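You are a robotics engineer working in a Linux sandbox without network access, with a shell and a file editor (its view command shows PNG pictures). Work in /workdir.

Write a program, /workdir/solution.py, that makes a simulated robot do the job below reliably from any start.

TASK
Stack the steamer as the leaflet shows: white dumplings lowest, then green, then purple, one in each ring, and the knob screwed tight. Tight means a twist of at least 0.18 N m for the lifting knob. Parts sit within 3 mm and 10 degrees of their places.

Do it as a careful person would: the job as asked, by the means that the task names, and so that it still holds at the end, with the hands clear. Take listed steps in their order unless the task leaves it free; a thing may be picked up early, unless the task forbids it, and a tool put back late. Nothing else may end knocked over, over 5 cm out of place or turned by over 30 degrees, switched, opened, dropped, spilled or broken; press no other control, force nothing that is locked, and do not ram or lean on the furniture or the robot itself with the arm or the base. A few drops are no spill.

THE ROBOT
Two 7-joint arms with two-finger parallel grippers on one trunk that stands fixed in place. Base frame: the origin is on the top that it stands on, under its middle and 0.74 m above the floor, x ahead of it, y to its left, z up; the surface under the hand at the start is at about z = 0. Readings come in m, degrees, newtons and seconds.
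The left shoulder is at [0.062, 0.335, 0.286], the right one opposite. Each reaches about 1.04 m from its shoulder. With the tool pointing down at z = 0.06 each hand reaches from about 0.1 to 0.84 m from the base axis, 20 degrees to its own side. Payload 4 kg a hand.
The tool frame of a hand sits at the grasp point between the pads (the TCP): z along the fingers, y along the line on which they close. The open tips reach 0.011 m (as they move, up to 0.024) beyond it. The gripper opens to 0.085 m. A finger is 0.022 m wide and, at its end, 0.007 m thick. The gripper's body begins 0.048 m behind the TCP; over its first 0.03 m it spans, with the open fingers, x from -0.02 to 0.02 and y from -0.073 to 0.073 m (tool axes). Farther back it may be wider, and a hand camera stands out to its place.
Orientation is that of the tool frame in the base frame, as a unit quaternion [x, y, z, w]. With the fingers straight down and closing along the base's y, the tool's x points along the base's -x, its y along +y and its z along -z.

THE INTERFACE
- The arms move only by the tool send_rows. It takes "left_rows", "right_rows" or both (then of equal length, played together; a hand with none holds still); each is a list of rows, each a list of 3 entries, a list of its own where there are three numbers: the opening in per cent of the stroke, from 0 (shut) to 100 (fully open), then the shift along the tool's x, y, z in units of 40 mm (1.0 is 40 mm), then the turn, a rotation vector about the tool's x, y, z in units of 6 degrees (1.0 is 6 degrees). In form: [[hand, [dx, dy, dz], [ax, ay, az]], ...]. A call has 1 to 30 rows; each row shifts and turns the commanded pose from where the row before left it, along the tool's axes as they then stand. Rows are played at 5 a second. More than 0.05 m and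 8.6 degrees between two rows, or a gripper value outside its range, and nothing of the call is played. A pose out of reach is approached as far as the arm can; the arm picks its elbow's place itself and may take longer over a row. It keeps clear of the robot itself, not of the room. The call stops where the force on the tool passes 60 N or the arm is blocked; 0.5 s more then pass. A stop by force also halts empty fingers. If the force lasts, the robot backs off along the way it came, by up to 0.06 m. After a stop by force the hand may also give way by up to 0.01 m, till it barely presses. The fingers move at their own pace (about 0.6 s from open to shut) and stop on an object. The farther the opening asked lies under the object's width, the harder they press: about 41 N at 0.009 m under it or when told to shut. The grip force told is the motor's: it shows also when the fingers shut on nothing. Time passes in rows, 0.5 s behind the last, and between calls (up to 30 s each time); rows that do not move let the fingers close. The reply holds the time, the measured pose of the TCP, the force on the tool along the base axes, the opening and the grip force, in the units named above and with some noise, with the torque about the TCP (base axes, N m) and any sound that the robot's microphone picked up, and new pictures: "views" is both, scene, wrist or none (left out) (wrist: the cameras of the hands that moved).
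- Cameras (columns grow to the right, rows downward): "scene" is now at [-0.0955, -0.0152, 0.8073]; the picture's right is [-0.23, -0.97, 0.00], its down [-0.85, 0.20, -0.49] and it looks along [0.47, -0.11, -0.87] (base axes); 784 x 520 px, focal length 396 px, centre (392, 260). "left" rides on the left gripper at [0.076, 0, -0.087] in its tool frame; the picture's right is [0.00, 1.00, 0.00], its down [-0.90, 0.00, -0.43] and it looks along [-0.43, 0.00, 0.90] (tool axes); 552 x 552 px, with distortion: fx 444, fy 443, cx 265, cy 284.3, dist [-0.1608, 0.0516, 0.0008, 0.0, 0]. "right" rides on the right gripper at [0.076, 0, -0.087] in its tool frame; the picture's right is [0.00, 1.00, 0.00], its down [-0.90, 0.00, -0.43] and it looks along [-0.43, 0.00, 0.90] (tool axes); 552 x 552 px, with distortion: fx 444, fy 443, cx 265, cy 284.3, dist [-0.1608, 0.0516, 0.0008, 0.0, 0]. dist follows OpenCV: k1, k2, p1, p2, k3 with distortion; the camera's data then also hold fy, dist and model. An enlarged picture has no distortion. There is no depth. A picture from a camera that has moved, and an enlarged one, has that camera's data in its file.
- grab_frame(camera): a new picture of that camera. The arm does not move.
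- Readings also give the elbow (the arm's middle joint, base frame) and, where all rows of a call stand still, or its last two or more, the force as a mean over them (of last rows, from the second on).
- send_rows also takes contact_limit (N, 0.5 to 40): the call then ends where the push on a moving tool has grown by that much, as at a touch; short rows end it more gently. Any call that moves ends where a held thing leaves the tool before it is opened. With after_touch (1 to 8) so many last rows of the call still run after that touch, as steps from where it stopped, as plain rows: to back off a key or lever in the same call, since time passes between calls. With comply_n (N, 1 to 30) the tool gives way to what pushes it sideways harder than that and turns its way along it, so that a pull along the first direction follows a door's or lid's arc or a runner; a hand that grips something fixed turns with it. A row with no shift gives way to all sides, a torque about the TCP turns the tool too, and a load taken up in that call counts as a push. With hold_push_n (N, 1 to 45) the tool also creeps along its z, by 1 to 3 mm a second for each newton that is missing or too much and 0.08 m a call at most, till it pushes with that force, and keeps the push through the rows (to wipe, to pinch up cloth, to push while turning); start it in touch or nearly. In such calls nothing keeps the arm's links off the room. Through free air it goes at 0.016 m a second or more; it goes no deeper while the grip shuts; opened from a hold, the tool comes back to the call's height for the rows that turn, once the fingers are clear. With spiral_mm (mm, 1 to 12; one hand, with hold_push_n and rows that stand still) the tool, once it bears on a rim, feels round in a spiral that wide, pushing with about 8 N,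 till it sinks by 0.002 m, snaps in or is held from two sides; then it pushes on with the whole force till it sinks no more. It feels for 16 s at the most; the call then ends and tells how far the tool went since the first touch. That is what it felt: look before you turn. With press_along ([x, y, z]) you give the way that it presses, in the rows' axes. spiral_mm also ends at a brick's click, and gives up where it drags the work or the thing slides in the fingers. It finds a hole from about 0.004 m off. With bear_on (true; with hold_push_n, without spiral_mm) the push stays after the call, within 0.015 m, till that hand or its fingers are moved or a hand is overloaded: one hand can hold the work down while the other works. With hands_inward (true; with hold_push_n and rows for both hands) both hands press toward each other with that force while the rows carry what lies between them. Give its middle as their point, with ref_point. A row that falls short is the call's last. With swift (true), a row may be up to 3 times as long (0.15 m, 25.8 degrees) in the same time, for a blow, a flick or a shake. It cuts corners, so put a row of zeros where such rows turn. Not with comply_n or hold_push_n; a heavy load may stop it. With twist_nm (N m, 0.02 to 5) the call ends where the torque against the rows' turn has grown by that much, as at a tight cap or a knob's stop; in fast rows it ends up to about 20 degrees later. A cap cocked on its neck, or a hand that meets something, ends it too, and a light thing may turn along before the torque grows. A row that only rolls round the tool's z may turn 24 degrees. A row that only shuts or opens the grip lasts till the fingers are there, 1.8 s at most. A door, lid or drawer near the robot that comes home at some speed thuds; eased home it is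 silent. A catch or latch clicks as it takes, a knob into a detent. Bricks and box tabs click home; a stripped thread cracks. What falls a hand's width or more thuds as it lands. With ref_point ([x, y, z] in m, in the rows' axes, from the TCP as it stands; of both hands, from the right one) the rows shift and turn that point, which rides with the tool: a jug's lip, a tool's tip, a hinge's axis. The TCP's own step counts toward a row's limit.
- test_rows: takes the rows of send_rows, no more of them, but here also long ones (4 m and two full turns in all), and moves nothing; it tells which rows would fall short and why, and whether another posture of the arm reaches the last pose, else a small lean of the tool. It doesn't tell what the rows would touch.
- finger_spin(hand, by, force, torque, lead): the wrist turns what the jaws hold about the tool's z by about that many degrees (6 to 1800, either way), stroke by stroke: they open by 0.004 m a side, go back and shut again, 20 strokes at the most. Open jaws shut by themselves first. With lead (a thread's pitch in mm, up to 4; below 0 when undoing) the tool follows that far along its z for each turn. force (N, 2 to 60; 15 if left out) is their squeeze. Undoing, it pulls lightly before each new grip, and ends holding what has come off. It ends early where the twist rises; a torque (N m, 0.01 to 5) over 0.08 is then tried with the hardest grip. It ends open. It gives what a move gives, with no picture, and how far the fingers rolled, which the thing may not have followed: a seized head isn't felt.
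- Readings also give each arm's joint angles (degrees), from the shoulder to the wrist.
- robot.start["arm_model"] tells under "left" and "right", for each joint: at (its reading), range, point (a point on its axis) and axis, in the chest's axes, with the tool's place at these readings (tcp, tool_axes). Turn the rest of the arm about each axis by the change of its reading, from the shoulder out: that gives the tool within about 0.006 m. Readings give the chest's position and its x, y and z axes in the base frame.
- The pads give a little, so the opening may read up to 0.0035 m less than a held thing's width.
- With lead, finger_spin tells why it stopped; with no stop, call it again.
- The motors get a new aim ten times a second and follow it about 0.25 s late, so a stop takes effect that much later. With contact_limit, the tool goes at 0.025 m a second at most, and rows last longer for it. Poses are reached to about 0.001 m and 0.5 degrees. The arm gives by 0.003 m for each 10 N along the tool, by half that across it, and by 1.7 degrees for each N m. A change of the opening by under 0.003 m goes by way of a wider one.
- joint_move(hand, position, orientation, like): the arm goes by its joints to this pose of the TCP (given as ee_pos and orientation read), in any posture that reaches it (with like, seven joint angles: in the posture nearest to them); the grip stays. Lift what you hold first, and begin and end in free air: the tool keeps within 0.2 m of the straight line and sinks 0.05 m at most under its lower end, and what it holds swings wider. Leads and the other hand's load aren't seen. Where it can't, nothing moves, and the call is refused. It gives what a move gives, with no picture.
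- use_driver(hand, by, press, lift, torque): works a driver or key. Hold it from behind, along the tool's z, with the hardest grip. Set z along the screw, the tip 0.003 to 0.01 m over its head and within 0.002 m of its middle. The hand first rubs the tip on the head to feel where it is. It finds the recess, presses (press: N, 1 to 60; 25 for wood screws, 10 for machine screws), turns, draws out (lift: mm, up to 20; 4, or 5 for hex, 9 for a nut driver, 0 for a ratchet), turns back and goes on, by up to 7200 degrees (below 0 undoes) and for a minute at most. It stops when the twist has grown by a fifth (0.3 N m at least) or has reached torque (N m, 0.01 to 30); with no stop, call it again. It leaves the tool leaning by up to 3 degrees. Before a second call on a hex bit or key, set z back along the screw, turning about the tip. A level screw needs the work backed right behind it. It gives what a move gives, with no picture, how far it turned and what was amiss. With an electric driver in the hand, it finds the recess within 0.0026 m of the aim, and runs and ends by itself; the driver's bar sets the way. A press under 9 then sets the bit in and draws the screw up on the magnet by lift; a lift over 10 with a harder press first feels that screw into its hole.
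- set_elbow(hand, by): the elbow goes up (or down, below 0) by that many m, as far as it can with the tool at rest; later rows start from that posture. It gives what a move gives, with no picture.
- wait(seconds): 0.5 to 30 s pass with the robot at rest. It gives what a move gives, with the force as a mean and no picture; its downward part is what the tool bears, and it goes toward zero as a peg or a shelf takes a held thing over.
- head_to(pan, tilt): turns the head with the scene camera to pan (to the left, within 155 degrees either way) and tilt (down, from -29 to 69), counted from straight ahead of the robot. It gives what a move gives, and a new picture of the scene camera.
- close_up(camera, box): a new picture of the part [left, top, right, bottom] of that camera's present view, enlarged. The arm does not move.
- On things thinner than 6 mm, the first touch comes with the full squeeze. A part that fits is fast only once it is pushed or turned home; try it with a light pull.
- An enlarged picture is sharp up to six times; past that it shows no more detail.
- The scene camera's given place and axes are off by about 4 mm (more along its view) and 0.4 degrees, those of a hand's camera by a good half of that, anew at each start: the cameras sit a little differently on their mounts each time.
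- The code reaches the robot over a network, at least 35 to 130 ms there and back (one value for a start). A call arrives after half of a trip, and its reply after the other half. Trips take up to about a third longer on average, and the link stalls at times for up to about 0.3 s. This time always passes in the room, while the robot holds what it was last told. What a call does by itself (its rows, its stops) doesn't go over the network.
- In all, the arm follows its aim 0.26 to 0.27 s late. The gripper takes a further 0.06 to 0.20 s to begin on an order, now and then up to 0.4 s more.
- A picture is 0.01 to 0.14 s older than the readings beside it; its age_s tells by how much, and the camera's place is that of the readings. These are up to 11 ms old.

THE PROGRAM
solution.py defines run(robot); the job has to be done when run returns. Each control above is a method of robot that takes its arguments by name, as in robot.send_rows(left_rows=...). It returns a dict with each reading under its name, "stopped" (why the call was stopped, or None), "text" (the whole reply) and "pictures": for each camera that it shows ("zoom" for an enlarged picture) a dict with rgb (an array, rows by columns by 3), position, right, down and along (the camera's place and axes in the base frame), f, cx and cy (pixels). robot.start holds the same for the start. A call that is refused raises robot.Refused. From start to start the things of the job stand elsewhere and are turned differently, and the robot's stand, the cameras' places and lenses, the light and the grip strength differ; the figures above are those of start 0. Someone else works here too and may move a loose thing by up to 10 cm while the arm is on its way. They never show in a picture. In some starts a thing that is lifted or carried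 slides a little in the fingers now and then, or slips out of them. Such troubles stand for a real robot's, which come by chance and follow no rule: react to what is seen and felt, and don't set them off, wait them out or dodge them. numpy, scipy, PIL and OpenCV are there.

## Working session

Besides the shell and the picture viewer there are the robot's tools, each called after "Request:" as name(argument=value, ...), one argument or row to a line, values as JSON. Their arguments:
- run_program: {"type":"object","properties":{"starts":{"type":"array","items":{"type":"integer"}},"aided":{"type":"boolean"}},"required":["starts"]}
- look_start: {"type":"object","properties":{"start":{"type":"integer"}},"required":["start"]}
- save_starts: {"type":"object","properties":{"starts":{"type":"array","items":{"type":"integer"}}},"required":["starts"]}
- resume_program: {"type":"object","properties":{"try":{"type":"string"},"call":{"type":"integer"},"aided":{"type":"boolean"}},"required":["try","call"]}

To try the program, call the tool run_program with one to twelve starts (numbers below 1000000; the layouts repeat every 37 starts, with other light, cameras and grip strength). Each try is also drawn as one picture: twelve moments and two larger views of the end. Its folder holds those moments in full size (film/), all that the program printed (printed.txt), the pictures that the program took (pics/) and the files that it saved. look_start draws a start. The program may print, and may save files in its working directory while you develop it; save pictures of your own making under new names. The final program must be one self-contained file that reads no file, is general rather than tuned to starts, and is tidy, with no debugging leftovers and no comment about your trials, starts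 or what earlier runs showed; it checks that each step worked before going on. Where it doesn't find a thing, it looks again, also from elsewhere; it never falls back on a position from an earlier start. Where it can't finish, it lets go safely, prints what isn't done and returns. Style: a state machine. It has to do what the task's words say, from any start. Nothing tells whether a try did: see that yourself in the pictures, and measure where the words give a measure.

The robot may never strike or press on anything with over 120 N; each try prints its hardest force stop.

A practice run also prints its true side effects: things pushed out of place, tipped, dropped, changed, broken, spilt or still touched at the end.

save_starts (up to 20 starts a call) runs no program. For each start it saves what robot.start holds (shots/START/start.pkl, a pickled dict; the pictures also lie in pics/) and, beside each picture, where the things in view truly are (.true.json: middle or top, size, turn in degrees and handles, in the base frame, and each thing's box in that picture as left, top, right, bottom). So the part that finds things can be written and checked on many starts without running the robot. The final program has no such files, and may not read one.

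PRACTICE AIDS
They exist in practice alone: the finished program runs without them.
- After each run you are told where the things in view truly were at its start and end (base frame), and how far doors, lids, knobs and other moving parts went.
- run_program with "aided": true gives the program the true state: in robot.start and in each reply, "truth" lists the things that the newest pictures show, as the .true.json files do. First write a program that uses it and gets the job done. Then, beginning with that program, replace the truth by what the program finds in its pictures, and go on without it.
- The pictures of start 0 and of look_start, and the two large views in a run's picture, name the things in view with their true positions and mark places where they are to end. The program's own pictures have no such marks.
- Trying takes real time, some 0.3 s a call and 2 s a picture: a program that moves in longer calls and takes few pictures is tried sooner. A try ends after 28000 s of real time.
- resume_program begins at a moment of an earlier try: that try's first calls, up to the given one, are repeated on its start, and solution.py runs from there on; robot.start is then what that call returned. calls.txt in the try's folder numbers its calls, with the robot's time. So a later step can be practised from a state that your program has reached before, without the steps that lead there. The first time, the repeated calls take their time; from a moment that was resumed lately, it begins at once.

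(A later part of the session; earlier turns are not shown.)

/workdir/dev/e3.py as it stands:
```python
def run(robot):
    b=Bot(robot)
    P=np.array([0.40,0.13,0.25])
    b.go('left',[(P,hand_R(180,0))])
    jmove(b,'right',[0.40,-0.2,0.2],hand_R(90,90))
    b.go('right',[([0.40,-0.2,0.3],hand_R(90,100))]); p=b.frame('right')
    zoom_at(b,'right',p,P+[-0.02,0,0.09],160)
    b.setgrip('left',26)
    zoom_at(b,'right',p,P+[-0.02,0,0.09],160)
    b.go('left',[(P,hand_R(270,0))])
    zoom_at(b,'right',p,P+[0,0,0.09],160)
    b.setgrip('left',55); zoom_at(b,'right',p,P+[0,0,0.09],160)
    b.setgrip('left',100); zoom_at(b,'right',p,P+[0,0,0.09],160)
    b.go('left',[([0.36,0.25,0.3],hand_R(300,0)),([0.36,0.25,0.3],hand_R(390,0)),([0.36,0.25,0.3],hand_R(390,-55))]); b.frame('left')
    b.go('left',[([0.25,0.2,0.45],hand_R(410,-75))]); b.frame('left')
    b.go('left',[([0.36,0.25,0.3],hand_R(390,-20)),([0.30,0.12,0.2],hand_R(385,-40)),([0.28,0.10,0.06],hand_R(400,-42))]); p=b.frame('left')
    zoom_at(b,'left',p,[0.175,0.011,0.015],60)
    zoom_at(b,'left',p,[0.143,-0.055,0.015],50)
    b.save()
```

```bash
cd /workdir && ls && wc -l src/* && cat tmp/t5.py && cat tmp/e3.py | head -150
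```

```text
build.py
dev
montage.py
notable.py
ortho.py
pics
runs
short.sh
shots
show.sh
solution.py
src
src_v25
src_v30
src_v31
src_v33
src_v34
start0
tmp
   168 src/1_parts.py
   542 src/2_view.py
   171 src/3_room.py
   168 src/4_arm.py
   291 src/5_plan.py
   221 src/6_body.py
   220 src/7_bench.py
   812 src/8_job.py
  2593 total
exec(open('/workdir/dev/load.py').read())
class Fake:
    class Refused(Exception): pass
    def __init__(s,st): s.start=st
def setq(job,hand,q):
    tcp,tool=(p[0] for p in hand.arm.forward(q[None])[:2]); r=job.body.readings=dict(job.body.readings)
    r[hand.name+'_joint angles']=np.degrees(q); r[hand.name+'_ee_pos']=tcp; r[hand.name+'_orientation']=Rotation.from_matrix(tool).as_quat(); hand.aim_at(tcp,tool)
def setup(s):
    st=pickle.load(open(f'shots/{s}/start.pkl','rb')); T=json.load(open(f'shots/{s}/pics/000_scene.true.json'))['things']
    job=Job(Fake(st)); body=job.body
    v=body.view('scene',st['pictures']['scene']); body.tints['scene']=wood_tint(v,level_grid(np.array([0.35,0,0]),0.35,0.005).reshape(-1,3)); v=body.view('scene',v.picture)
    b=job.bench=Bench(TableMap([v]).room())
    for t in T:
        k={'steamer stand':STAND,'steaming plate':PLATE,'spacer sleeve':SLEEVE,'white dumpling':DUMPLINGS[0],'green dumpling':DUMPLINGS[1],'purple dumpling':DUMPLINGS[2]}[t['name']]
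        th=Thing(k,np.array([*t['centre'][:2],t['foot_top_z'][0]]),t['yaw'])
        if k is STAND: b.stand=th
        else: b.loose.append(th)
    b.take_in(body.view('scene',v.picture,b.blinds()),np.array([0.35,0,0]),0.85,sure=False)
    furniture=Obstacles(boxes=b.room.furniture())
    for hand in body.hands:
        hand.rest=max([hand.arm.rest_posture(o) for o in (30,20,10,0,-10)],key=lambda j:min(furniture.gap(hand.arm.spheres(j,STROKE)[None,:-13])[0],0.05))
        hand.calibrated=True
    return job
if __name__=='__main__':
  for s in map(int,sys.argv[1:]):
    job=setup(s); b=job.bench; out=[]; t0=time.time()
    for h in job.body.hands:
        r=job.planner(h,other_at_rest=False).routes(h.joints,h.pose,h.arm.pose_at(h.arm.ready_posture())[None],(TRAVEL_HEIGHT,0.35),h.opening)
        out.append('park%s:%s'%(h.name[0],'%.0f'%r[0].cost if r else 'NONE')); setq(job,h,h.rest); h.parked=True
    while b.steps_left():
        kind,tier=job.step
        def put(at=None):
            b.stacked.append(Thing(kind,(b.free_rings()[0] if at is None else at) if kind in DUMPLINGS else b.stand.at+seat_height(kind,tier)*UP,b.stand.yaw))
        if not b.of_kind(kind): put(); continue
        t=time.time()
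        try:
            things=list(b.loose)
            if job.choose() is not State.APPROACH: b.loose=things; raise CannotFinish
        except CannotFinish as e:
            out.append(f'\n  FAIL {kind.name} {[t.at.round(3) for t in b.of_kind(kind)]}\n'); b.loose.remove(b.of_kind(kind)[0]); put(); continue
        p=job.pick; h=p.hand; o=job.body.other(h); setq(job,o,o.rest); o.parked=True; h.parked=False
        setq(job,h,p.route.joints); g=p.route.legs[-1][-1]; hold=usual_hold(kind,g[4],0,g[3]-p.thing.yaw); b.loose.remove(p.thing)
        c=job.plan_carry(job.planner(h),h.joints,g,hold,p.aside); setq(job,h,c.joints); at=hold.place(c.legs[3][-1])
        out.append('%s%s%s%.0f(%.0fs)'%(kind.name[:2],h.name[0].upper(),'*'*p.aside+'^'*p.from_rest,p.cost,time.time()-t))
        if p.aside: b.loose.append(Thing(kind,at,c.legs[3][-1][3]-hold.turn))
        else:
            put(at)
            goals=looking_at(b.stand.at+ROD_TOP*UP,AZIMUTHS,CAMERA_LEAN,0.15)
            r=job.planner(h).routes(h.joints,h.pose,goals,(0.0,TRAVEL_HEIGHT,0.33),STROKE)
            if r: setq(job,h,r[0].joints); out[-1]+='i%.0f'%r[0].cost
            else: out[-1]+='iNONE'
    print(s,' '.join(out),'total %.0fs'%(time.time()-t0),flush=True)
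import sys; sys.path.insert(0,'/workdir/dev')
from sub import *
between('4_arm.py','    def margin(self, joints):','    def link_spheres','''    def margins(self, joints):
        """How far each joint is from the end of its usable range, in degrees.

        The last of the elbow's range gives little reach, and counts for less.  The upper arm may
        hardly lean back, because from there the arm swings its elbow round unforeseeably.
        """
        lowest = np.where(np.arange(7) == 1, np.radians(-12), self.limits[:, 0])
        return np.degrees(np.minimum((joints - lowest) * [1, 1, 1, 0.4, 1, 1, 1], self.limits[:, 1] - joints))

''')
sub('5_plan.py','''        least = min(6, self.arm.margin(joints) - 1)
''','''        least = np.minimum(6, self.arm.margins(joints) - 1)
''')
sub('5_plan.py','''shortfall(self.arm.margin(postures).min(1), least, 22))''','''shortfall(self.arm.margins(postures).min(1), least, 22).max(1))''')
sub('5_plan.py','''        _, points, reached = self.arm.follow(np.tile(joints, (len(ends), 1)), straight(start, ends, 6))
        return ends[np.argsort(-np.minimum(self.arm_gap(points), 0.015) - 0.01 * reached, kind="stable")]''',
'''        postures, points, reached = self.arm.follow(np.tile(joints, (len(ends), 1)), straight(start, ends, 6))
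        usable = reached & (self.arm.margins(postures).min((1, 2)) > 0)
        return ends[np.argsort(-np.minimum(self.arm_gap(points), 0.015) - 0.01 * usable, kind="stable")]''')
between('8_job.py','        routes = planner.routes(hand.joints, hand.pose, hand.arm.pose_at(hand.rest)[None],','        hand.parked = True','''        routes = planner.routes(hand.joints, hand.pose, hand.arm.pose_at(hand.arm.ready_posture())[None],
                                (TRAVEL_HEIGHT, 0.35), hand.opening)
        if routes and hand.in_reach(*routes[0].legs):
            hand.move(*routes[0].legs)
        elif hand.pose[2] < TRAVEL_HEIGHT:
            lifts = planner.lifts(hand.joints, hand.pose)
            hand.move(next(filter(hand.in_reach, lifts), lifts[0]))
        self.swing(hand, hand.rest)
''')
between('2_view.py','''        offset, axis = thing.kind.resting(lean, yaw)
        bases, fits, _''','''        options.append((spot, lean, yaw''','''        offset, axis = thing.kind.resting(lean, yaw)
        sightings = [fit_small(view, Thing(thing.kind, thing.at, yaw, lean)) for view in views]
        fits = [seen.fit + 1e-6 for seen in sightings]
        spot = np.average([seen.at for seen in sightings], 0, fits)
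        # The knob has much the same outline either way up.
        holes = [knob_hole(view, seen.at + offset, axis) for view, seen in zip(views, sightings) if thing.kind is KNOB]
''')
between('2_view.py','def find_plate_askew','def calibrate_mount','''def find_plate_propped(view, spot):
    """Find a plate near a spot that has come down on something, level or with one edge, or None."""
    slopes = np.radians((0, 7, 14))
    fits = [find_plate(view, spot + max(PLATE.radius * slope, 0.008) * UP, MOVED, free=True,
                       leans=slope * heading(np.arange(0, 360, 45 if slope else 360))[:, :2]) for slope in slopes]
    fits.append(find_plate(view, spot, MOVED, free=True))
    fit = max(filter(None, fits), key=lambda fit: len(fit.dots), default=None)
    return fit if fit and (fit.lean > 2.5 or fit.at[2] > spot[2] + 0.006) else None


''')
sub('8_job.py','find_plate_askew','find_plate_propped')
```

```bash
cd /workdir && cat src/4_arm.py src/5_plan.py
```

```text
# ---------------------------------------------------------------- the arms

STROKE = 0.085
PAD_HALF_WIDTH = 0.011
CAMERA_PLACE = np.array([0.0757, 0.0, -0.0873])
CAMERA_LEAN = 25.5          # at this tilt a hand's camera looks straight down


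def tool_axes(poses):
    """The tool's axes, as columns, for (..., 5) poses."""
    ahead, tilt = heading(poses[..., 3]), np.radians(poses[..., 4:5])
    x = np.cos(tilt) * ahead + np.sin(tilt) * UP
    z = np.sin(tilt) * ahead - np.cos(tilt) * UP
    return np.stack([x, np.cross(z, x), z], -1)


def pose_of(position, axes):
    return np.array([*position, bearing(np.cross(UP, axes[:, 1])),
                     np.degrees(np.arctan2(axes[2, 0], -axes[2, 2]))])


def pose_with(point_in_tool, point, azimuth, tilt):
    """The poses at that azimuth and tilt that bring a point of the tool to `point`."""
    azimuth, tilt = np.broadcast_arrays(azimuth, tilt)
    poses = np.zeros((*azimuth.shape, 5))
    poses[..., 3], poses[..., 4] = azimuth, tilt
    poses[..., :3] = point - (tool_axes(poses) @ point_in_tool[..., None])[..., 0]
    return poses


def shifted(poses, shift):
    poses = np.array(poses, float)
    poses[..., :3] += shift
    return poses


def at_height(poses, height):
    poses = np.array(poses, float)
    poses[..., 2] = height
    return poses


def tip_reach(opening):
    """How far the fingertips stand beyond the TCP at this opening."""
    return 0.0243 - 0.057 + np.sqrt(0.057 ** 2 - (opening / 2 - 0.006) ** 2)


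def hand_spheres(opening):
    """The hand as spheres (x, y, z, radius) in the tool's axes; the fingers come first."""
    inner, tip = opening / 2 / MM, tip_reach(opening) / MM
    finger = [(x, inner + 3.5, tip - 3.5, 3.7) for x in (-7.5, 0, 7.5)]
    finger += [(x, inner + 7, tip - back, 7.5) for x in (-4.5, 4.5) for back in (12, 22, 32)]
    links = [(x, y, z, r) for x in (-7, 7) for y, z, r in
             ((inner + 12, tip - 42, 12), (inner + 21, tip - 52, 12), (inner / 2 + 37, -52, 13),
              (inner / 4 + 48, -70, 13), (48, -86, 13), (inner / 2 + 15, -48, 12))]
    links += [(0, 20, -68, 22), (0, 22, -92, 23), (55, 26, -149, 25)]
    middle = [(0, 0, -112, 41), (-40, 0, -93, 16), (-40, 0, -109, 16), (82, 0, -98, 21),
              (55, 0, -116, 16), (55, 0, -149, 24), (0, 0, -150, 45), (0, 0, -195, 46),
              (0, 0, -245, 48), (0, 0, -305, 57)]
    mirrored = [(x, side * y, z, r) for x, y, z, r in finger + links for side in (-1, 1)]
    return np.array(mirrored + middle) * MM


FINGER_SPHERES = 18


def placed_spheres(spheres, position, axes):
    centres = position[..., None, :] + spheres[:, :3] @ np.swapaxes(axes, -1, -2)
    return np.concatenate([centres, np.broadcast_to(spheres[:, 3:], (*centres.shape[:-1], 1))], -1)


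def chain(start, end, radii):
    """Spheres of these radii, evenly spaced between two points."""
    share = np.linspace(0, 1, len(radii))[:, None]
    centres = start[..., None, :] * (1 - share) + end[..., None, :] * share
    return np.concatenate([centres, np.broadcast_to(np.array(radii)[:, None], (*centres.shape[:-1], 1))], -1)


# The trunk: its foot, the bracket on it, the pole and the head.
TRUNK = np.vstack([
    [(0, 0, 0, 0.054), (0, 0, 0.025, 0.054), (0, 0, 0.062, 0.044), (-0.12, 0, 0.82, 0.09)],
    *(chain(np.array([-0.02, y, 0.095]), np.array([0.056, y, 0.095]), [0.016] * 5) for y in (-0.013, 0.013)),
    chain(np.array([-0.01, 0, 0.11]), np.array([-0.16, 0, 0.74]), [0.022] * 24)])


class Arm:
    """The kinematics of one arm, for many postures at once.  Joint angles are in radians."""

    UPPER_SPHERES = 9

    def __init__(self, start, name):
        model = start["arm_model"][name]
        origin, chest = np.array(start["chest position"]), np.array(start["chest axes"])
        self.name = name
        self.zero, self.limits = np.radians(model["at"]), np.radians(model["range"])
        self.points = origin + np.array(model["point"]) @ chest
        self.axes = np.array(model["axis"]) @ chest
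        self.axes /= np.linalg.norm(self.axes, axis=1)[:, None]
        self.cross = np.cross(np.eye(3)[None], self.axes[:, None])
        self.tcp = origin + np.array(model["tcp"]) @ chest
        self.tool = Rotation.from_matrix((np.array(model["tool_axes"]) @ chest).T).as_matrix()
        self.foot = self.points[0] * [1, 1, 0]
        self.pillar = chain(self.foot, self.foot + self.points[1, 2] * UP, [0.05] * 8 + [0.056, 0.06, 0.06])

    def forward(self, joints):
        """The TCP, the tool's axes, and each joint's point and axis."""
        turn, shift = np.broadcast_to(np.eye(3), (len(joints), 3, 3)), np.zeros((len(joints), 3))
        points, axes = [], []
        for point, axis, cross, angle in zip(self.points, self.axes, self.cross, (joints - self.zero).T):
            points.append(turn @ point + shift)
            axes.append(turn @ axis)
            turn = turn @ (np.eye(3) + np.sin(angle)[:, None, None] * cross
                           + (1 - np.cos(angle))[:, None, None] * (cross @ cross))
            shift = points[-1] - turn @ point
        return turn @ self.tcp + shift, turn @ self.tool, np.stack(points, 1), np.stack(axes, 1)

    def follow(self, joints, poses):
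        """The postures (n, m, 7) in which the arm passes through (n, m, 5) poses with the least
        motion of its joints, their joint points, and whether each way is reached throughout."""
        postures, places, reached = [], [], np.ones(len(joints), bool)
        for pose in np.swapaxes(poses, 0, 1):
            goal = tool_axes(pose)
            for _ in range(3):
                tcp, tool, points, axes = self.forward(joints)
                turn = np.cross(np.swapaxes(tool, 1, 2), np.swapaxes(goal, 1, 2)).sum(1) / 2
                error = np.hstack([pose[:, :3] - tcp, 0.3 * turn])
                jacobian = np.concatenate([np.cross(axes, tcp[:, None] - points), 0.3 * axes], 2)
                square = np.swapaxes(jacobian, 1, 2) @ jacobian + 2e-5 * np.eye(6)
                step = (jacobian @ np.linalg.solve(square, error[..., None]))[..., 0]
                joints = joints + step / np.maximum(np.abs(step).max(1) / 0.5, 1)[:, None]
            reached &= np.linalg.norm(error, axis=1) < 0.003
            postures.append(joints)
            places.append(points)
        return np.stack(postures, 1), np.stack(places, 1), reached

    def margins(self, joints):
        """How far each joint is from the end of its usable range, in degrees.

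        The last of the elbow's range gives little reach, and counts for less.  The upper arm may
        hardly lean back, because from there the arm swings its elbow round unforeseeably.
        """
        lowest = np.where(np.arange(7) == 1, np.radians(-12), self.limits[:, 0])
        return np.degrees(np.minimum((joints - lowest) * [1, 1, 1, 0.4, 1, 1, 1], self.limits[:, 1] - joints))

    def link_spheres(self, points):
        """The upper arm (first) and the forearm as spheres."""
        upper = chain(points[..., 1, :], points[..., 3, :], [0.056] * 8 + [0.064])
        fore = chain(points[..., 3, :], points[..., 5, :], [0.05] * 7)[..., 1:-1, :]
        return np.concatenate([upper, fore], -2)

    def spheres(self, joints, opening):
        """The whole arm in one posture, without its pillar."""
        tcp, tool, points, _ = self.forward(joints[None])
        return np.vstack([placed_spheres(hand_spheres(opening), tcp[0], tool[0]), self.link_spheres(points[0])])

    def rest_posture(self, outward):
        """The arm folded high above its pillar, turned outward by that many degrees."""
        swing = outward * np.sign(self.foot[1]) * np.sign(self.axes[0, 2])
        return np.radians([swing, -20, 0, 96, 0, 104, 0])

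    def ready_posture(self):
        """The arm high and leaning forward, so that reaching out need not spin its shoulder round."""
        return self.rest_posture(-10) + np.radians([0, 32, 0, -18, 0, -14, 0])

    def pose_at(self, joints):
        return pose_of(*(part[0] for part in self.forward(joints[None])[:2]))


# ---------------------------------------------------------------- the planner

TRAVEL_HEIGHT = 0.25        # of the TCP, clear of the rod
OVER_ROD = ROD_TOP + 0.025  # of a carried part's base
AZIMUTHS = np.arange(0.0, 360.0, 15.0)


@dataclass
class Obstacles:
    balls: np.ndarray = ()      # x, y, z, radius
    drums: np.ndarray = ()      # x, y, radius, bottom, top
    boxes: list = ()

    def gap(self, spheres):
        """The least distance from each set of (n, ..., 4) spheres to any obstacle."""
        flat = spheres.reshape(-1, 4).astype(np.float32)
        gap = np.ones(len(flat), np.float32)
        low, high = flat[:, :3].min(0) - 0.12, flat[:, :3].max(0) + 0.12
        x, y, z = np.ascontiguousarray(flat[:, :3].T)
        for *centre, radius in np.asarray(self.balls, np.float32):
            if (centre > low - radius).all() and (centre < high + radius).all():
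                distance = np.sqrt((x - centre[0]) ** 2 + (y - centre[1]) ** 2 + (z - centre[2]) ** 2)
                np.minimum(gap, distance - radius, out=gap)
        for cx, cy, radius, bottom, top in np.asarray(self.drums, np.float32):
            out, over = np.hypot(x - cx, y - cy) - radius, np.maximum(z - top, bottom - z)
            distance = np.hypot(np.maximum(out, 0), np.maximum(over, 0)) + np.minimum(np.maximum(out, over), 0)
            np.minimum(gap, distance, out=gap)
        for box in self.boxes:
            np.minimum(gap, box.distance(flat[:, :3]), out=gap)
        return (gap - flat[:, 3]).reshape(len(spheres), -1).min(1)


def shortfall(gap, least, wanted):
    """What a gap costs: nothing from `wanted` up, 1 at `least`, and no way below that."""
    return np.where(gap < least, np.inf, np.maximum((wanted - gap) / (wanted - least), 0) ** 2)


@dataclass
class Leg:
    """A stretch of a route, for each of n candidates.

    `near` ones are slow and may pass close.  `parts` stands in for the planner's own.
    """

    poses: np.ndarray
    opening: float
    near: bool
    load: np.ndarray = field(default_factory=lambda: np.zeros((0, 4)))
    parts: Obstacles = None


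@dataclass
class Route:
    cost: float
    legs: list              # each leg's poses, as (m, 5)
    joints: np.ndarray      # the posture at its end
    choice: int             # which goal it leads to


def straight(start, end, steps):
    share = np.linspace(0, 1, steps + 1)[1:, None]
    return start[..., None, :] * (1 - share) + end[..., None, :] * share


def swung(start, end, steps, pivot):
    """Like `straight`, but round the upright line through `pivot`."""
    poses = straight(start, end, steps)
    polar = [np.stack([bearing(pose[:, :3] - pivot), apart(pose, pivot)], -1) for pose in (start, end)]
    angle, radius = np.moveaxis(straight(*polar, steps), -1, 0)
    poses[..., :2] = (pivot + radius[..., None] * heading(angle))[..., :2]
    return poses


def route_length(start, poses):
    """The way through (..., m, 5) poses from `start`, in full rows, as it adds up."""
    steps = np.diff(poses, axis=-2, prepend=np.broadcast_to(start, poses[..., :1, :].shape))
    return np.cumsum(np.maximum(np.linalg.norm(steps[..., :3], axis=-1) / 0.04,
                                np.linalg.norm(steps[..., 3:], axis=-1) / 8), -1)


class Planner:
    """Finds clear routes for one arm among things that stand still."""

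    def __init__(self, arm, room, parts, robot):
        self.arm = arm
        self.parts = parts
        self.rims = Obstacles(boxes=room.rims())
        self.fixed = Obstacles(balls=robot, boxes=room.furniture())
        self.pillar = Obstacles(balls=arm.pillar)

    def hand_cost(self, leg, rows):
        poses = leg.poses[rows]
        spheres = placed_spheres(np.vstack([hand_spheres(leg.opening), leg.load]),
                                 poses[..., :3], tool_axes(poses))
        fixed = np.minimum(self.fixed.gap(spheres), self.pillar.gap(spheres))
        parts = (leg.parts or self.parts).gap(spheres)
        if not leg.near:
            return 3 * shortfall(fixed, 0.012, 0.05) + 3 * shortfall(parts, 0.012, 0.035)
        body = spheres[..., FINGER_SPHERES:len(spheres[0, 0]) - len(leg.load), :]
        over_table = (body[..., 2] - body[..., 3]).min((1, 2))
        return (6 * shortfall(fixed, 0.003, 0.035) + 8 * shortfall(parts, 0.0, 0.012)
                + 8 * shortfall(self.rims.gap(spheres[:, -2:]), -0.002, 0.006)
                + shortfall(over_table, 0.012, 0.02))

    def arm_gap(self, points):
        links = self.arm.link_spheres(points)
        moving, fore = links[..., 1:, :], links[..., Arm.UPPER_SPHERES:, :]
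        return np.minimum.reduce([self.fixed.gap(moving), self.parts.gap(moving), self.pillar.gap(fore)])

    def arm_cost(self, poses, points, least):
        upper = self.arm.link_spheres(points)[..., 1:Arm.UPPER_SPHERES, :]
        hand = placed_spheres(hand_spheres(0.06)[FINGER_SPHERES::2], poses[..., :3], tool_axes(poses))
        own = (np.linalg.norm(hand[..., :, None, :3] - upper[..., None, :, :3], axis=-1)
               - hand[..., :, None, 3] - upper[..., None, :, 3]).min((1, 2, 3))
        return 6 * shortfall(self.arm_gap(points), least, 0.05) + 3 * shortfall(own, 0.01, 0.04)

    def routes(self, joints, start, goals, heights, opening, then=lambda goals: [],
               load=np.zeros((0, 4)), extra=0.0, keep=1):
        """The best clear routes from `start` to one of the `goals`, at most one to each goal.

        A route rises to one of `heights` if it starts lower, crosses, comes down on the goal, and
        goes on by the legs that `then` makes from the goals.  `extra` is each goal's own cost.
        """
        tail = then(goals)
        everyone = np.arange(len(goals))
        own_cost = extra + sum((self.hand_cost(leg, everyone) for leg in tail), np.zeros(len(goals)))
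        choice, turn, height, curved = (np.array(column) for column in zip(*product(
            everyone, (-360, 0, 360), heights, (False, True))))
        ends = goals[choice]
        ends[:, 3] = start[3] + wrap(ends[:, 3] - start[3]) + turn
        usable = np.isfinite(own_cost[choice]) & (np.abs(ends[:, 3] - start[3]) < 340)
        choice, ends, height, curved = choice[usable], ends[usable], height[usable], curved[usable]
        if not len(choice):
            return []

        starts = np.tile(start, (len(ends), 1))
        up, over = (at_height(poses, np.maximum(height, poses[:, 2])) for poses in (starts, ends))
        crossing = np.where(curved[:, None, None], swung(up, over, 18, self.arm.foot), straight(up, over, 18))
        head = [Leg(straight(starts, up, 4), opening, True), Leg(crossing, opening, False, load),
                Leg(straight(over, ends, 4), opening, True)]
        legs = head + then(ends)
        poses = np.concatenate([leg.poses for leg in legs], 1)

        postures, points, reached = self.arm.follow(np.tile(joints, (len(ends), 1)), poses)
        least = np.minimum(6, self.arm.margins(joints) - 1)
        cost = (own_cost[choice] + 0.03 * route_length(start, poses)[:, -1] + np.where(reached, 0, np.inf)
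                + 4 * shortfall(self.arm.margins(postures).min(1), least, 22).max(1))

        # A hand or arm that is already too close to something must still be able to leave.
        least = min(0.012, self.arm_gap(self.arm.forward(joints[None])[2])[0] - 0.003)
        stuck = np.isinf(self.hand_cost(Leg(start[None, None], opening, True), [0])[0])
        found, order = {}, np.argsort(cost)
        order = order[np.isfinite(cost[order])]
        for first in range(0, len(order), 12):
            rows = order[first:first + 12]
            if len(found) >= keep and sorted(r.cost for r in found.values())[keep - 1] < cost[rows[0]] + 0.3:
                break
            total = cost[rows] + self.arm_cost(poses[rows], points[rows], least)
            total += sum(self.hand_cost(leg, rows) for leg in head[int(stuck):])
            for row, value in zip(rows, total):
                if value < (found[choice[row]].cost if choice[row] in found else np.inf):
                    found[choice[row]] = Route(value, [leg.poses[row] for leg in legs],
                                               postures[row, -1], choice[row])
        return sorted(found.values(), key=lambda route: route.cost)[:keep]

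    def lifts(self, joints, start):
        """Poses straight over `start`, for when there is no route; those that keep the arm clear come first."""
        ends = np.array([at_height(start, max(start[2], height)) * [1, 1, 1, 1, lean]
                         for height in (0.33, TRAVEL_HEIGHT) for lean in (1, 0.5, 0)])
        postures, points, reached = self.arm.follow(np.tile(joints, (len(ends), 1)), straight(start, ends, 6))
        usable = reached & (self.arm.margins(postures).min((1, 2)) > 0)
        return ends[np.argsort(-np.minimum(self.arm_gap(points), 0.015) - 0.01 * usable, kind="stable")]

    def swing(self, joints, goal):
        """The postures by way of which the joints go to `goal`, on the clearest of a few ways."""
        def clearness(way):
            postures = straight(np.array([joints, *way[:-1]]), np.array(way), 16).reshape(-1, 7)
            tcp, tool, points, _ = self.arm.forward(postures)
            hand = placed_spheres(hand_spheres(STROKE), tcp, tool)[None]
            gaps = [self.arm_gap(points[None]), *(things.gap(hand) for things in (self.fixed, self.parts))]
            return min(np.min(gaps), 0.025) - 0.003 * len(way)

        bends = np.arange(7) % 2 == 1
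        between = (self.arm.ready_posture(), np.where(bends, joints, goal), np.where(bends, goal, joints))
        return max([[goal], *([posture, goal] for posture in between)], key=clearness)


@dataclass
class Hold:
    """How a part lies in a hand: its base in the tool's axes, the tilt of the hand at which it is
    upright, and how far the hand's azimuth is ahead of its yaw."""

    kind: Kind
    base: np.ndarray
    tilt: float
    turn: float = 0.0

    def poses(self, place, azimuth):
        """The hand's poses that stand the part on `place`."""
        return pose_with(self.base, place, azimuth, self.tilt)

    def place(self, pose):
        return pose[:3] + tool_axes(pose) @ self.base

    def load(self):
        """The part as spheres in the tool's axes."""
        level = level_in_tool(self.tilt)
        if self.kind is not PLATE:
            return np.array([[*(self.base + 0.014 * UP @ level), 0.018]])
        rim = (0.064 * heading(np.arange(0, 360, 20)) + 0.008 * UP) @ level
        return np.column_stack([self.base + rim, np.full(len(rim), 0.009)])

    def righted(self, lean, swing):
        """The hold for setting down a part that lay at `lean`, once the hand has tilted on by `swing`."""
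        waist = self.base + self.kind.waist_height(lean) * UP @ level_in_tool(self.tilt)
        base = waist - self.kind.waist_height(lean - abs(swing)) * UP @ level_in_tool(self.tilt + swing)
        return Hold(self.kind, base, self.tilt + swing, self.turn)


def level_in_tool(tilt):
    """Ahead, left and up, as rows in the axes of a tool with that tilt."""
    return tool_axes(np.array([0, 0, 0, 0, tilt]))


def usual_hold(kind, tilt, lean=0.0, turn=0.0):
    """The hold with the pads' low corner just over the ground and the part's middle well between them."""
    tip = tip_reach(kind.width)
    if lean:
        height, angle = kind.waist_height(lean), np.radians(tilt)
        depth = min((height - 0.0025 - PAD_HALF_WIDTH * abs(np.sin(angle))) / np.cos(angle), 0.009)
        return Hold(kind, np.array([0, 0, tip - depth]) - height * UP @ level_in_tool(tilt), tilt, turn)
    side = 1 if tilt <= 0 else -1
    corner = np.array([side * PAD_HALF_WIDTH, 0, tip])
    past_middle = side * PAD_HALF_WIDTH * (1 - abs(tilt) / 50) + (0.003 if kind is PLATE else 0)
    return Hold(kind, corner - np.array([past_middle, 0, kind.foot]) @ level_in_tool(tilt), tilt, turn)


def ways_to_grip(thing, aside):
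    """Grips on a part as rows of azimuth, tilt, swing and cost.

    The swing is the change of tilt that rights a fallen part; a dumpling rolls up the last of
    the way by itself, and an upturned knob is first laid on its side.  Without a swing, such a
    part is only moved to where there is more room.
    """
    if thing.lean:
        swing = 100 if thing.kind in DUMPLINGS else 90
        ends = thing.yaw + np.arange(0, 360, 45 if thing.lean == 180 else 180 if thing.kind.both_ends_alike else 360)
        righting = [(end + back + off, middle - sign * swing / 2, sign * swing, 0.2 * abs(off))
                    for end, (back, sign), middle, off in product(ends, ((0, 1), (180, -1)), (3, 9), (-12, 0, 12))]
        moving = [(thing.yaw + back + off, tilt, 0, 25 + 0.2 * abs(off))
                  for back, tilt, off in product((0, 180), (0, -25, 30), (-25, 0, 25))]
        return np.array(righting + moving)
    tilts = (0, -20, 20, -40, 45) if aside else thing.kind.tilts
    sides = [(azimuth, 0.0) for azimuth in AZIMUTHS]
    if thing.kind is PLATE:
        sides = [(thing.yaw + between + off, 0.05 * abs(off))
                 for between in range(45, 360, 90) for off in (-12, 0, 12)]
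    return np.array([(azimuth, tilt, 0, cost + 0.02 * abs(tilt - tilts[0]))
                     for tilt in tilts for azimuth, cost in sides])


def hover_over(grips):
    """Where the hand looks at a part before it goes down to these grip poses."""
    return shifted(grips, 0.045 * UP - 0.05 * tool_axes(grips)[..., 2])


def descent(kind, hovers):
    """The legs from the hover poses down to the grip, and the shutting of the fingers."""
    grips = shifted(hovers, 0.05 * tool_axes(hovers)[..., 2] - 0.045 * UP)
    above = shifted(grips, 0.03 * UP)
    return [Leg(straight(hovers, above, 2), kind.gap, True), Leg(straight(above, grips, 3), kind.gap, True),
            Leg(grips[:, None], kind.width, True)]


def withdrawal(poses):
    """Where the hand goes after letting go: up, or back from the rod if it leans towards it."""
    back = np.where(poses[..., 4:5] > 30, 0.06, 0.0)
    return shifted(poses, (0.065 - back / 2) * UP - back * heading(poses[..., 3]))


def looking_at(point, azimuth, tilt, distance):
    """The poses from which a hand's camera has `point` in the middle of its picture."""
    return pose_with(sight_line(distance)[-1, :3], point, azimuth, tilt)


def sight_line(distance):
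    """Small spheres along a hand camera's line of sight, in the tool's axes."""
    along = np.array([-np.sin(np.radians(CAMERA_LEAN)), 0, np.cos(np.radians(CAMERA_LEAN))])
    return chain(CAMERA_PLACE + 0.1 * along, CAMERA_PLACE + distance * along, [0.012] * 12)
```

```bash
cd /workdir && sed -n 1,420p src/8_job.py
```

```text
# ---------------------------------------------------------------- the job

GOOD_COST = 4.5             # a route that costs less is taken without looking further
REST_COST = 2.5             # of going by way of the rest posture
ASIDE_COST = 11.0           # of first moving a part to a free spot
RUN_DOWN_NM = 0.11          # the twist that ends the knob's free run
SNUG_NM = 0.22
TIGHT_NM = (0.31, 0.40)     # with a weak and with a strong grip; well over the 0.18 N m asked
SETTLING = 0.0009           # a dumpling ends this far beyond its aim, seen from the hand


class State(Enum):
    LOOK_ROUND = auto()
    FIND_STAND = auto()
    CALIBRATE = auto()
    MEASURE_ROD = auto()
    TAKE_STOCK = auto()
    SEARCH = auto()
    EXAMINE = auto()
    CHOOSE = auto()
    APPROACH = auto()
    GRASP = auto()
    CARRY = auto()
    SET_IN_RING = auto()
    THREAD_ON = auto()
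    SET_KNOB = auto()
    SCREW_TIGHT = auto()
    PUT_ASIDE = auto()
    INSPECT = auto()
    RECOVER = auto()
    GIVE_UP = auto()
    FINISH = auto()


class CannotFinish(Exception):
    """The job cannot go on; the argument says why."""


@dataclass
class Pick:
    """A plan to fetch one part: `aside` if it first has to be moved to a better place, and there
    righted by a `swing` of the hand if it has fallen over."""

    cost: float
    hand: Hand
    thing: Thing
    route: Route
    from_rest: bool
    aside: bool
    swing: float


class Job:
    """The state machine.  Each state is the method of its name and returns the next state."""

    def __init__(self, robot):
        self.body = Body(robot)
        self.state = State.LOOK_ROUND
        # A move that fails, or a picture from which nothing can be reckoned.
        self.setbacks = (Slipped, Hindered, robot.Refused, ValueError, IndexError, cv2.error)
        self.bench = None
        self.survey = []        # the scene views taken with both arms at rest
        self.landmarks = {}     # for each disc: the scene picture and the pixel that show its middle
        self.measured = set()   # the discs that a calibrated hand has seen
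        self.tries = {}
        self.refused = []       # grips that did not work out
        self.pick = None
        self.hold = None
        self.goal = None        # the pose that stands the held part in its place
        self.hint = None        # where a missing part was last
        self.tight = False

    def run(self):
        while self.state is not None:
            try:
                self.state = getattr(self, self.state.name.lower())()
            except self.setbacks:
                self.state = State.RECOVER
            except CannotFinish as trouble:
                print(f"Stopped: {trouble}.")
                self.state = State.GIVE_UP

    def attempt(self, what, most):
        """Count a try at something within the present step, and give up after `most` of them."""
        key = what, len(self.bench.stacked) if self.bench else 0
        self.tries[key] = self.tries.get(key, 0) + 1
        if self.tries[key] > most:
            raise CannotFinish(f"could not {what}")
        return self.tries[key]

    @property
    def step(self):
        return self.bench.steps_left()[0]

    @property
    def hand(self):
        return self.pick.hand

    # -- moving an empty hand

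    def planner(self, hand, without=None, other_at_rest=True):
        other = self.body.other(hand)
        spheres = other.arm.spheres(other.rest, STROKE) if other_at_rest else other.spheres()
        return Planner(hand.arm, self.bench.room, self.bench.obstacles(without),
                       np.vstack([TRUNK, other.arm.pillar, spheres]))

    def park(self, hand):
        if hand.parked:
            return
        planner = self.planner(hand, other_at_rest=False)
        routes = planner.routes(hand.joints, hand.pose, hand.arm.pose_at(hand.arm.ready_posture())[None],
                                (TRAVEL_HEIGHT, 0.35), hand.opening)
        if routes and hand.in_reach(*routes[0].legs):
            hand.move(*routes[0].legs)
        elif hand.pose[2] < TRAVEL_HEIGHT:
            lifts = planner.lifts(hand.joints, hand.pose)
            hand.move(next(filter(hand.in_reach, lifts), lifts[0]))
        self.swing(hand, hand.rest)
        hand.parked = True

    def swing(self, hand, goal):
        for posture in self.planner(hand, other_at_rest=False).swing(hand.joints, goal):
            hand.swing_to(posture)

    def park_both(self):
        for hand in sorted(self.body.hands, key=lambda hand: -abs(hand.pose[1])):
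            self.park(hand)

    def starts(self, hand):
        """Where a hand's next route may begin, as (from rest, joints, pose)."""
        ready = hand.arm.ready_posture()
        return ([] if hand.parked else [(False, hand.joints, hand.pose)]) + [(True, ready, hand.arm.pose_at(ready))]

    def go_and_look(self, hands, goals, sight=np.zeros((0, 4)), extra=0.0):
        """Take the best of these hands to the best of the goals.  Returns that hand, or None."""
        for _ in range(5):
            options = []
            for hand in hands:
                for from_rest, joints, pose in self.starts(hand):
                    routes = self.planner(hand).routes(
                        joints, pose, goals, (0.0, TRAVEL_HEIGHT, 0.33), STROKE,
                        lambda ends: [Leg(ends[:, None], STROKE, True, sight)], extra=extra + self.refusals(goals))
                    detour = REST_COST * (from_rest and not hand.parked)
                    options += [(route.cost + detour, hand, from_rest, route) for route in routes]
                    if routes and routes[0].cost < GOOD_COST:
                        break
            if not options:
                break
            _, hand, from_rest, route = min(options, key=lambda option: option[0])
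            self.set_out(hand, from_rest, STROKE)
            if hand.in_reach(*route.legs[:3]):
                hand.move(*route.legs[:3])
                return hand
            self.refused.append(goals[route.choice])
        return None

    def views_round(self, point, blinds):
        """Yield up to three slanting views of a point, each from another side."""
        goals = looking_at(point, *(np.ravel(part) for part in np.meshgrid(AZIMUTHS, (-20, 65))), 0.2)
        sides = bearing(goals[:, :3] + tool_axes(goals) @ CAMERA_PLACE - point)
        extra = np.zeros(len(goals))
        for _ in range(3):
            hand = self.go_and_look(self.ready_hands(point), goals, sight_line(0.15), extra)
            if hand is None:
                return
            view = self.body.look(hand, blinds)
            extra[np.abs(wrap(sides - bearing(view.position - point))) < 55] = np.inf
            yield view

    def set_out(self, hand, from_rest, opening):
        self.park(self.body.other(hand))
        if from_rest:
            self.park(hand)
            self.swing(hand, hand.arm.ready_posture())
        hand.opening = opening

    def ready_hands(self, place):
        """The hands with a calibrated camera, the handiest for that place first."""
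        return sorted((hand for hand in self.body.hands if hand.calibrated),
                      key=lambda hand: apart(hand.arm.foot, place) + 0.15 * hand.parked)

    # -- getting to know the room

    def look_round(self):
        """Find the room's bounds, fold both arms away and photograph the table."""
        body = self.body
        views = [body.turn_head(pan, 62) for pan in (-22, 22)]
        ahead = level_grid(np.array([0.35, 0.0, 0.0]), 0.35, 0.005).reshape(-1, 3)
        body.tints["scene"] = wood_tint(views[0], ahead)
        self.bench = Bench(TableMap([body.view("scene", view.picture) for view in views]).room())
        furniture = Obstacles(boxes=self.bench.room.furniture())
        for hand in body.hands:
            postures = [hand.arm.rest_posture(outward) for outward in (30, 20, 10, 0, -10)]
            hand.rest = max(postures, key=lambda joints: min(
                furniture.gap(hand.arm.spheres(joints, STROKE)[None, :-13])[0], 0.05))
        self.park_both()
        table = level_grid(np.array([0.25, 0.0, 0.0]), 0.7, 0.005).reshape(-1, 3)
        for hand in body.hands:
            body.tints[hand.name] = wood_tint(body.look(hand), table[self.bench.room.on_table(table)])
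        return State.FIND_STAND

    def scene_views(self, sway=0):
        """The whole table through the scene camera: each half, and that half enlarged."""
        room, views = self.bench.room, []
        for pan, edge in ((-22, room.right), (22, room.left)):
            view = self.body.turn_head(pan + sway, 62, self.bench.blinds())
            half = np.array([(x, y, 0.015) for x in (0.04, room.back - 0.08) for y in (-0.06 * np.sign(edge), edge)])
            views += [self.body.enlarge("scene", view, half), view]
        return views

    def find_stand(self):
        """Tell the plates from the stand's foot by their steam holes."""
        bench = self.bench
        again = self.attempt("find the stand and a plate", 5)
        self.park_both()
        bench.stand, bench.loose, self.landmarks, self.measured = None, [], {}, set()
        self.survey = self.scene_views(sway=(0, -15, 12, -7, 6)[again - 1])
        bare = []
        for middle in TableMap(self.survey).discs(bench.room):
            middle = bench.spot_under(middle)
            view = self.body.enlarge("scene", self.survey[-1], circle_round(middle, 0.09))
            plate = find_plate(view, middle, 0.02)
            if plate:
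                thing = Thing(PLATE, plate.at, plate.yaw)
                bench.loose.append(thing)
            else:
                base, fit, _ = fit_outline(view, STAND, middle * [1, 1, 0], span=0.02)
                thing = Thing(STAND, base)
                bare.append((fit, thing))
            self.landmarks[thing] = view.picture, view.project(thing.at[None])
        if not bare or not bench.loose or (len(bare) > 1 and again < 3):
            return State.FIND_STAND
        bench.stand = max(bare, key=lambda entry: entry[0])[1]
        return State.CALIBRATE

    def calibrate(self):
        """Find how a hand's camera sits on its mount, from several views of one plate."""
        body, bench = self.body, self.bench
        again = self.attempt("calibrate a hand's camera", 5)
        plates = [Thing(PLATE, bench.top_plate.at)] if bench.top_plate else bench.of_kind(PLATE)
        hands = [hand for hand in body.hands if not (hand.calibrated and bench.top_plate)]
        hand, plate = min(product(hands, plates), key=lambda pair: abs(apart(pair[0].arm.foot, pair[1].at) - 0.42))
        sightings, azimuths = [], []
        for tilt in (CAMERA_LEAN, 50, 0, 35, 12):
            same = np.array([sum(abs(wrap(azimuth - used)) < 50 for used in azimuths) for azimuth in AZIMUTHS])
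            goals = looking_at(plate.at, AZIMUTHS, tilt, 0.24 + 0.03 * (again % 3))
            if not self.go_and_look([hand], goals, extra=np.where(same, np.inf, 0.0)):
                continue
            view = body.look(hand)
            fit = find_plate(view, plate.at, MOVED, free=True, least=40)
            if fit and all(apart(fit.at, earlier.at) < 0.015 for _, earlier in sightings):
                sightings.append((view, fit))
                azimuths.append(hand.pose[3])
                plate.at = np.append(fit.at[:2], plate.at[2])
            if len(sightings) == 3:
                break
        if len(sightings) < 2:
            return State.CALIBRATE if bench.top_plate else State.FIND_STAND
        mount, miss = calibrate_mount(sightings, plate.at[2])
        if miss > 3.5:
            return State.CALIBRATE
        body.mounts[hand.name], hand.calibrated = mount, True
        if bench.top_plate:
            return State.INSPECT
        for thing, (view, _) in product(plates, reversed(sightings)):
            fit = find_plate(body.view(hand.name, view.picture), thing.at, 0.025)
            if fit:
                thing.at, thing.yaw = fit.at, thing.yaw + wrap(fit.yaw - thing.yaw, 90)
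                self.measured.add(thing)
        return State.MEASURE_ROD

    def look_down_on_rod(self):
        """A view of the stand from straight over it, and the hand that took it."""
        stand = self.bench.stand
        goals = looking_at(stand.at + ROD_TOP * UP, AZIMUTHS, CAMERA_LEAN, 0.15)
        hand = self.go_and_look(self.ready_hands(stand.at), goals)
        if hand is None:
            raise CannotFinish("could not get a hand over the stand")
        return self.body.look(hand, self.bench.blinds(stack=False)), hand

    def measure_rod(self):
        """Find the bare rod's place by the stand's foot, and its yaw by its square section."""
        stand = self.bench.stand
        self.attempt("find the rod", 6)
        view, hand = self.look_down_on_rod()
        base, fit, _ = fit_outline(view, STAND, stand.at, span=0.03)
        if fit < 0.5:
            discs = [disc for disc in TableMap([view]).discs(self.bench.room)
                     if apart(disc, stand.at) < 0.13 and not find_plate(view, disc, 0.02)]
            if not discs:
                return State.FIND_STAND
            stand.at = discs[0]
            return State.MEASURE_ROD
        stand.at = base
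        if apart(view.position, base) > 0.02:
            return State.MEASURE_ROD
        hand.move(shifted(hand.pose, (base - view.position) * [1, 1, 0]), speed=0.08)
        top = circle_round(base + ROD_SHOULDER * UP, 0.015)
        middle, yaw, clearness = fit_rod(self.body.enlarge(hand.name, self.body.look(hand), top), base)
        if clearness < 0.35 or apart(middle, base) > 0.002:
            return State.MEASURE_ROD
        stand.at, stand.yaw = middle, yaw
        self.measured.add(stand)
        return State.TAKE_STOCK if self.landmarks else State.CHOOSE

    def take_stock(self):
        """Align the scene camera with what the hand has measured, and list the parts."""
        body, bench = self.body, self.bench
        body.mounts["scene"] = align_mount([(*mark, thing.at) for thing, mark in self.landmarks.items()
                                            if thing in self.measured])
        for thing, (picture, pixel) in self.landmarks.items():
            if thing not in self.measured:
                thing.at = body.view("scene", picture).on_plane(pixel, thing.at)[0]
        self.landmarks = {}
        bench.room = TableMap([body.view("scene", view.picture, robot=view.robot) for view in self.survey]).room()
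        for view in self.survey[::2]:
            bench.take_in(body.view("scene", view.picture, bench.blinds(), view.robot),
                          np.array([0.35, 0.0, 0.0]), 0.85, sure=False)
        return State.CHOOSE

    def search(self):
        """Look for the parts of the next kind: with the head, then with a hand where the head cannot see."""
        body, bench = self.body, self.bench
        kind = self.step[0]
        again = self.attempt(f"find a {kind.name}", 5)
        if again > 1:
            bench.dropped.add(kind)
        if again == 4:
            bench.forget(kind)
        cells = level_grid(np.array([0.35, 0.0, 0.015]), 0.85, 0.02).reshape(-1, 3)
        solid = Obstacles(np.vstack([TRUNK, *(hand.arm.pillar for hand in body.hands)]),
                          [(*bench.stand.at[:2], STAND.radius, 0, 1)], bench.room.furniture())
        cells = cells[bench.room.on_table(cells)]
        cells = cells[solid.gap(np.column_stack([cells, np.zeros(len(cells))])[:, None]) > 0.01]

        def still_unseen(camera, view, centre, half_size):
            if kind is PLATE:
                self.spot_plates(view)
            bench.take_in(view, centre, half_size, sure=camera != "scene")
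            around = np.stack([cells + 0.02 * heading(angle) for angle in (0, 90, 180, 270)])
            return cells[view.sample(view.clear, around).min(0) < 0.5]

        if again % 2:
            for view in self.scene_views()[::2]:
                cells = still_unseen("scene", view, np.array([0.35, 0.0, 0.0]), 0.85)
        hint = bench.stand.at if self.hint is None else self.hint
        for _ in range(10):
            if len(bench.of_kind(kind)) >= (1 if again == 1 else bench.still_loose(kind)) or not len(cells):
                break
            crowd = (apart(cells[:, None], cells[None]) < 0.12).sum(1)
            spot = cells[np.argmax(np.minimum(crowd, 40) / 40 - 2 * apart(cells, hint))]
            azimuth, tilt = (np.ravel(part) for part in np.meshgrid(AZIMUTHS[::2], (CAMERA_LEAN, 0, 50)))
            hand = self.go_and_look(self.ready_hands(spot), looking_at(spot, azimuth, tilt, 0.38),
                                    sight_line(0.33), extra=np.abs(tilt - CAMERA_LEAN) / 25)
            cells = cells[apart(cells, spot) > 0.04]
            if hand:
                cells = still_unseen(hand.name, body.look(hand, bench.blinds()), spot, 0.3)
        return State.CHOOSE

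    def spot_plates(self, view):
        bench = self.bench
        for middle in TableMap([view]).discs(bench.room):
            if all(apart(middle, thing.at) > 0.1 for thing in (bench.stand, *bench.of_kind(PLATE))):
                bench.loose.append(Thing(PLATE, bench.spot_under(middle)))

    def examine(self):
        """See from several sides whether a part that may have fallen stands upright, or else how it lies."""
        bench = self.bench
        self.attempt("see how a dropped part lies", 14)
        thing = min((thing for thing in bench.of_kind(self.step[0]) if thing.doubtful),
                    key=lambda thing: apart(thing.at, bench.stand.at))
        on_stand, views, fit = bench.on_stand(thing.at), [], 0.0
        for view in self.views_round(thing.at + 0.012 * UP, bench.blinds(stack=not on_stand)):
            if views or on_stand or thing in bench.take_in(view, thing.at, 0.16):
                views.append(view)
            elif thing not in bench.loose:
                break
        if views:
            thing.at, thing.lean, thing.yaw, fit = how_it_rests(views, thing)
        if fit > (0.6 if thing.kind is SLEEVE else SEEN):
            thing.doubtful = False
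        else:
            bench.strike_off(thing)
        return State.INSPECT if on_stand else State.CHOOSE

    # -- fetching a part

    def choose(self):
        """Settle which part comes next, and which hand fetches it in what way."""
        bench = self.bench
        if not bench.steps_left():
            return State.FINISH if self.tight else State.SCREW_TIGHT
        if bench.top_plate and not all(hand.calibrated for hand in self.body.hands):
            return State.CALIBRATE
        kind = self.step[0]
        if self.best_pick(bench.crowding(kind), aside_only=True):
            self.attempt("make room round the stand", 8)
            return State.APPROACH
        things = sorted(bench.of_kind(kind), key=lambda thing: apart(thing.at, bench.stand.at))
        if not things:
            return State.SEARCH
        if all(thing.doubtful for thing in things) or (things[0].doubtful and bench.on_stand(things[0].at)):
            return State.EXAMINE
        self.attempt(f"put on the next {kind.name}", 16)
        if self.best_pick([thing for thing in things if not thing.doubtful]):
            return State.APPROACH
        self.attempt(f"find a clear way to a {kind.name}", 2)
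        bench.forget(kind)
        return State.SEARCH

    def best_pick(self, things, aside_only=False):
        """Settle on a way to fetch one of these parts.  Returns whether there is any."""
        picks = []
        for aside, thing in product((False, True), things):
            if aside or not (aside_only or thing.lean):
                for hand in self.ready_hands(thing.at):
                    for start in self.starts(hand):
                        if all(pick.cost > GOOD_COST + ASIDE_COST * aside for pick in picks):
                            picks += self.plan_pick(hand, thing, start, aside)
```

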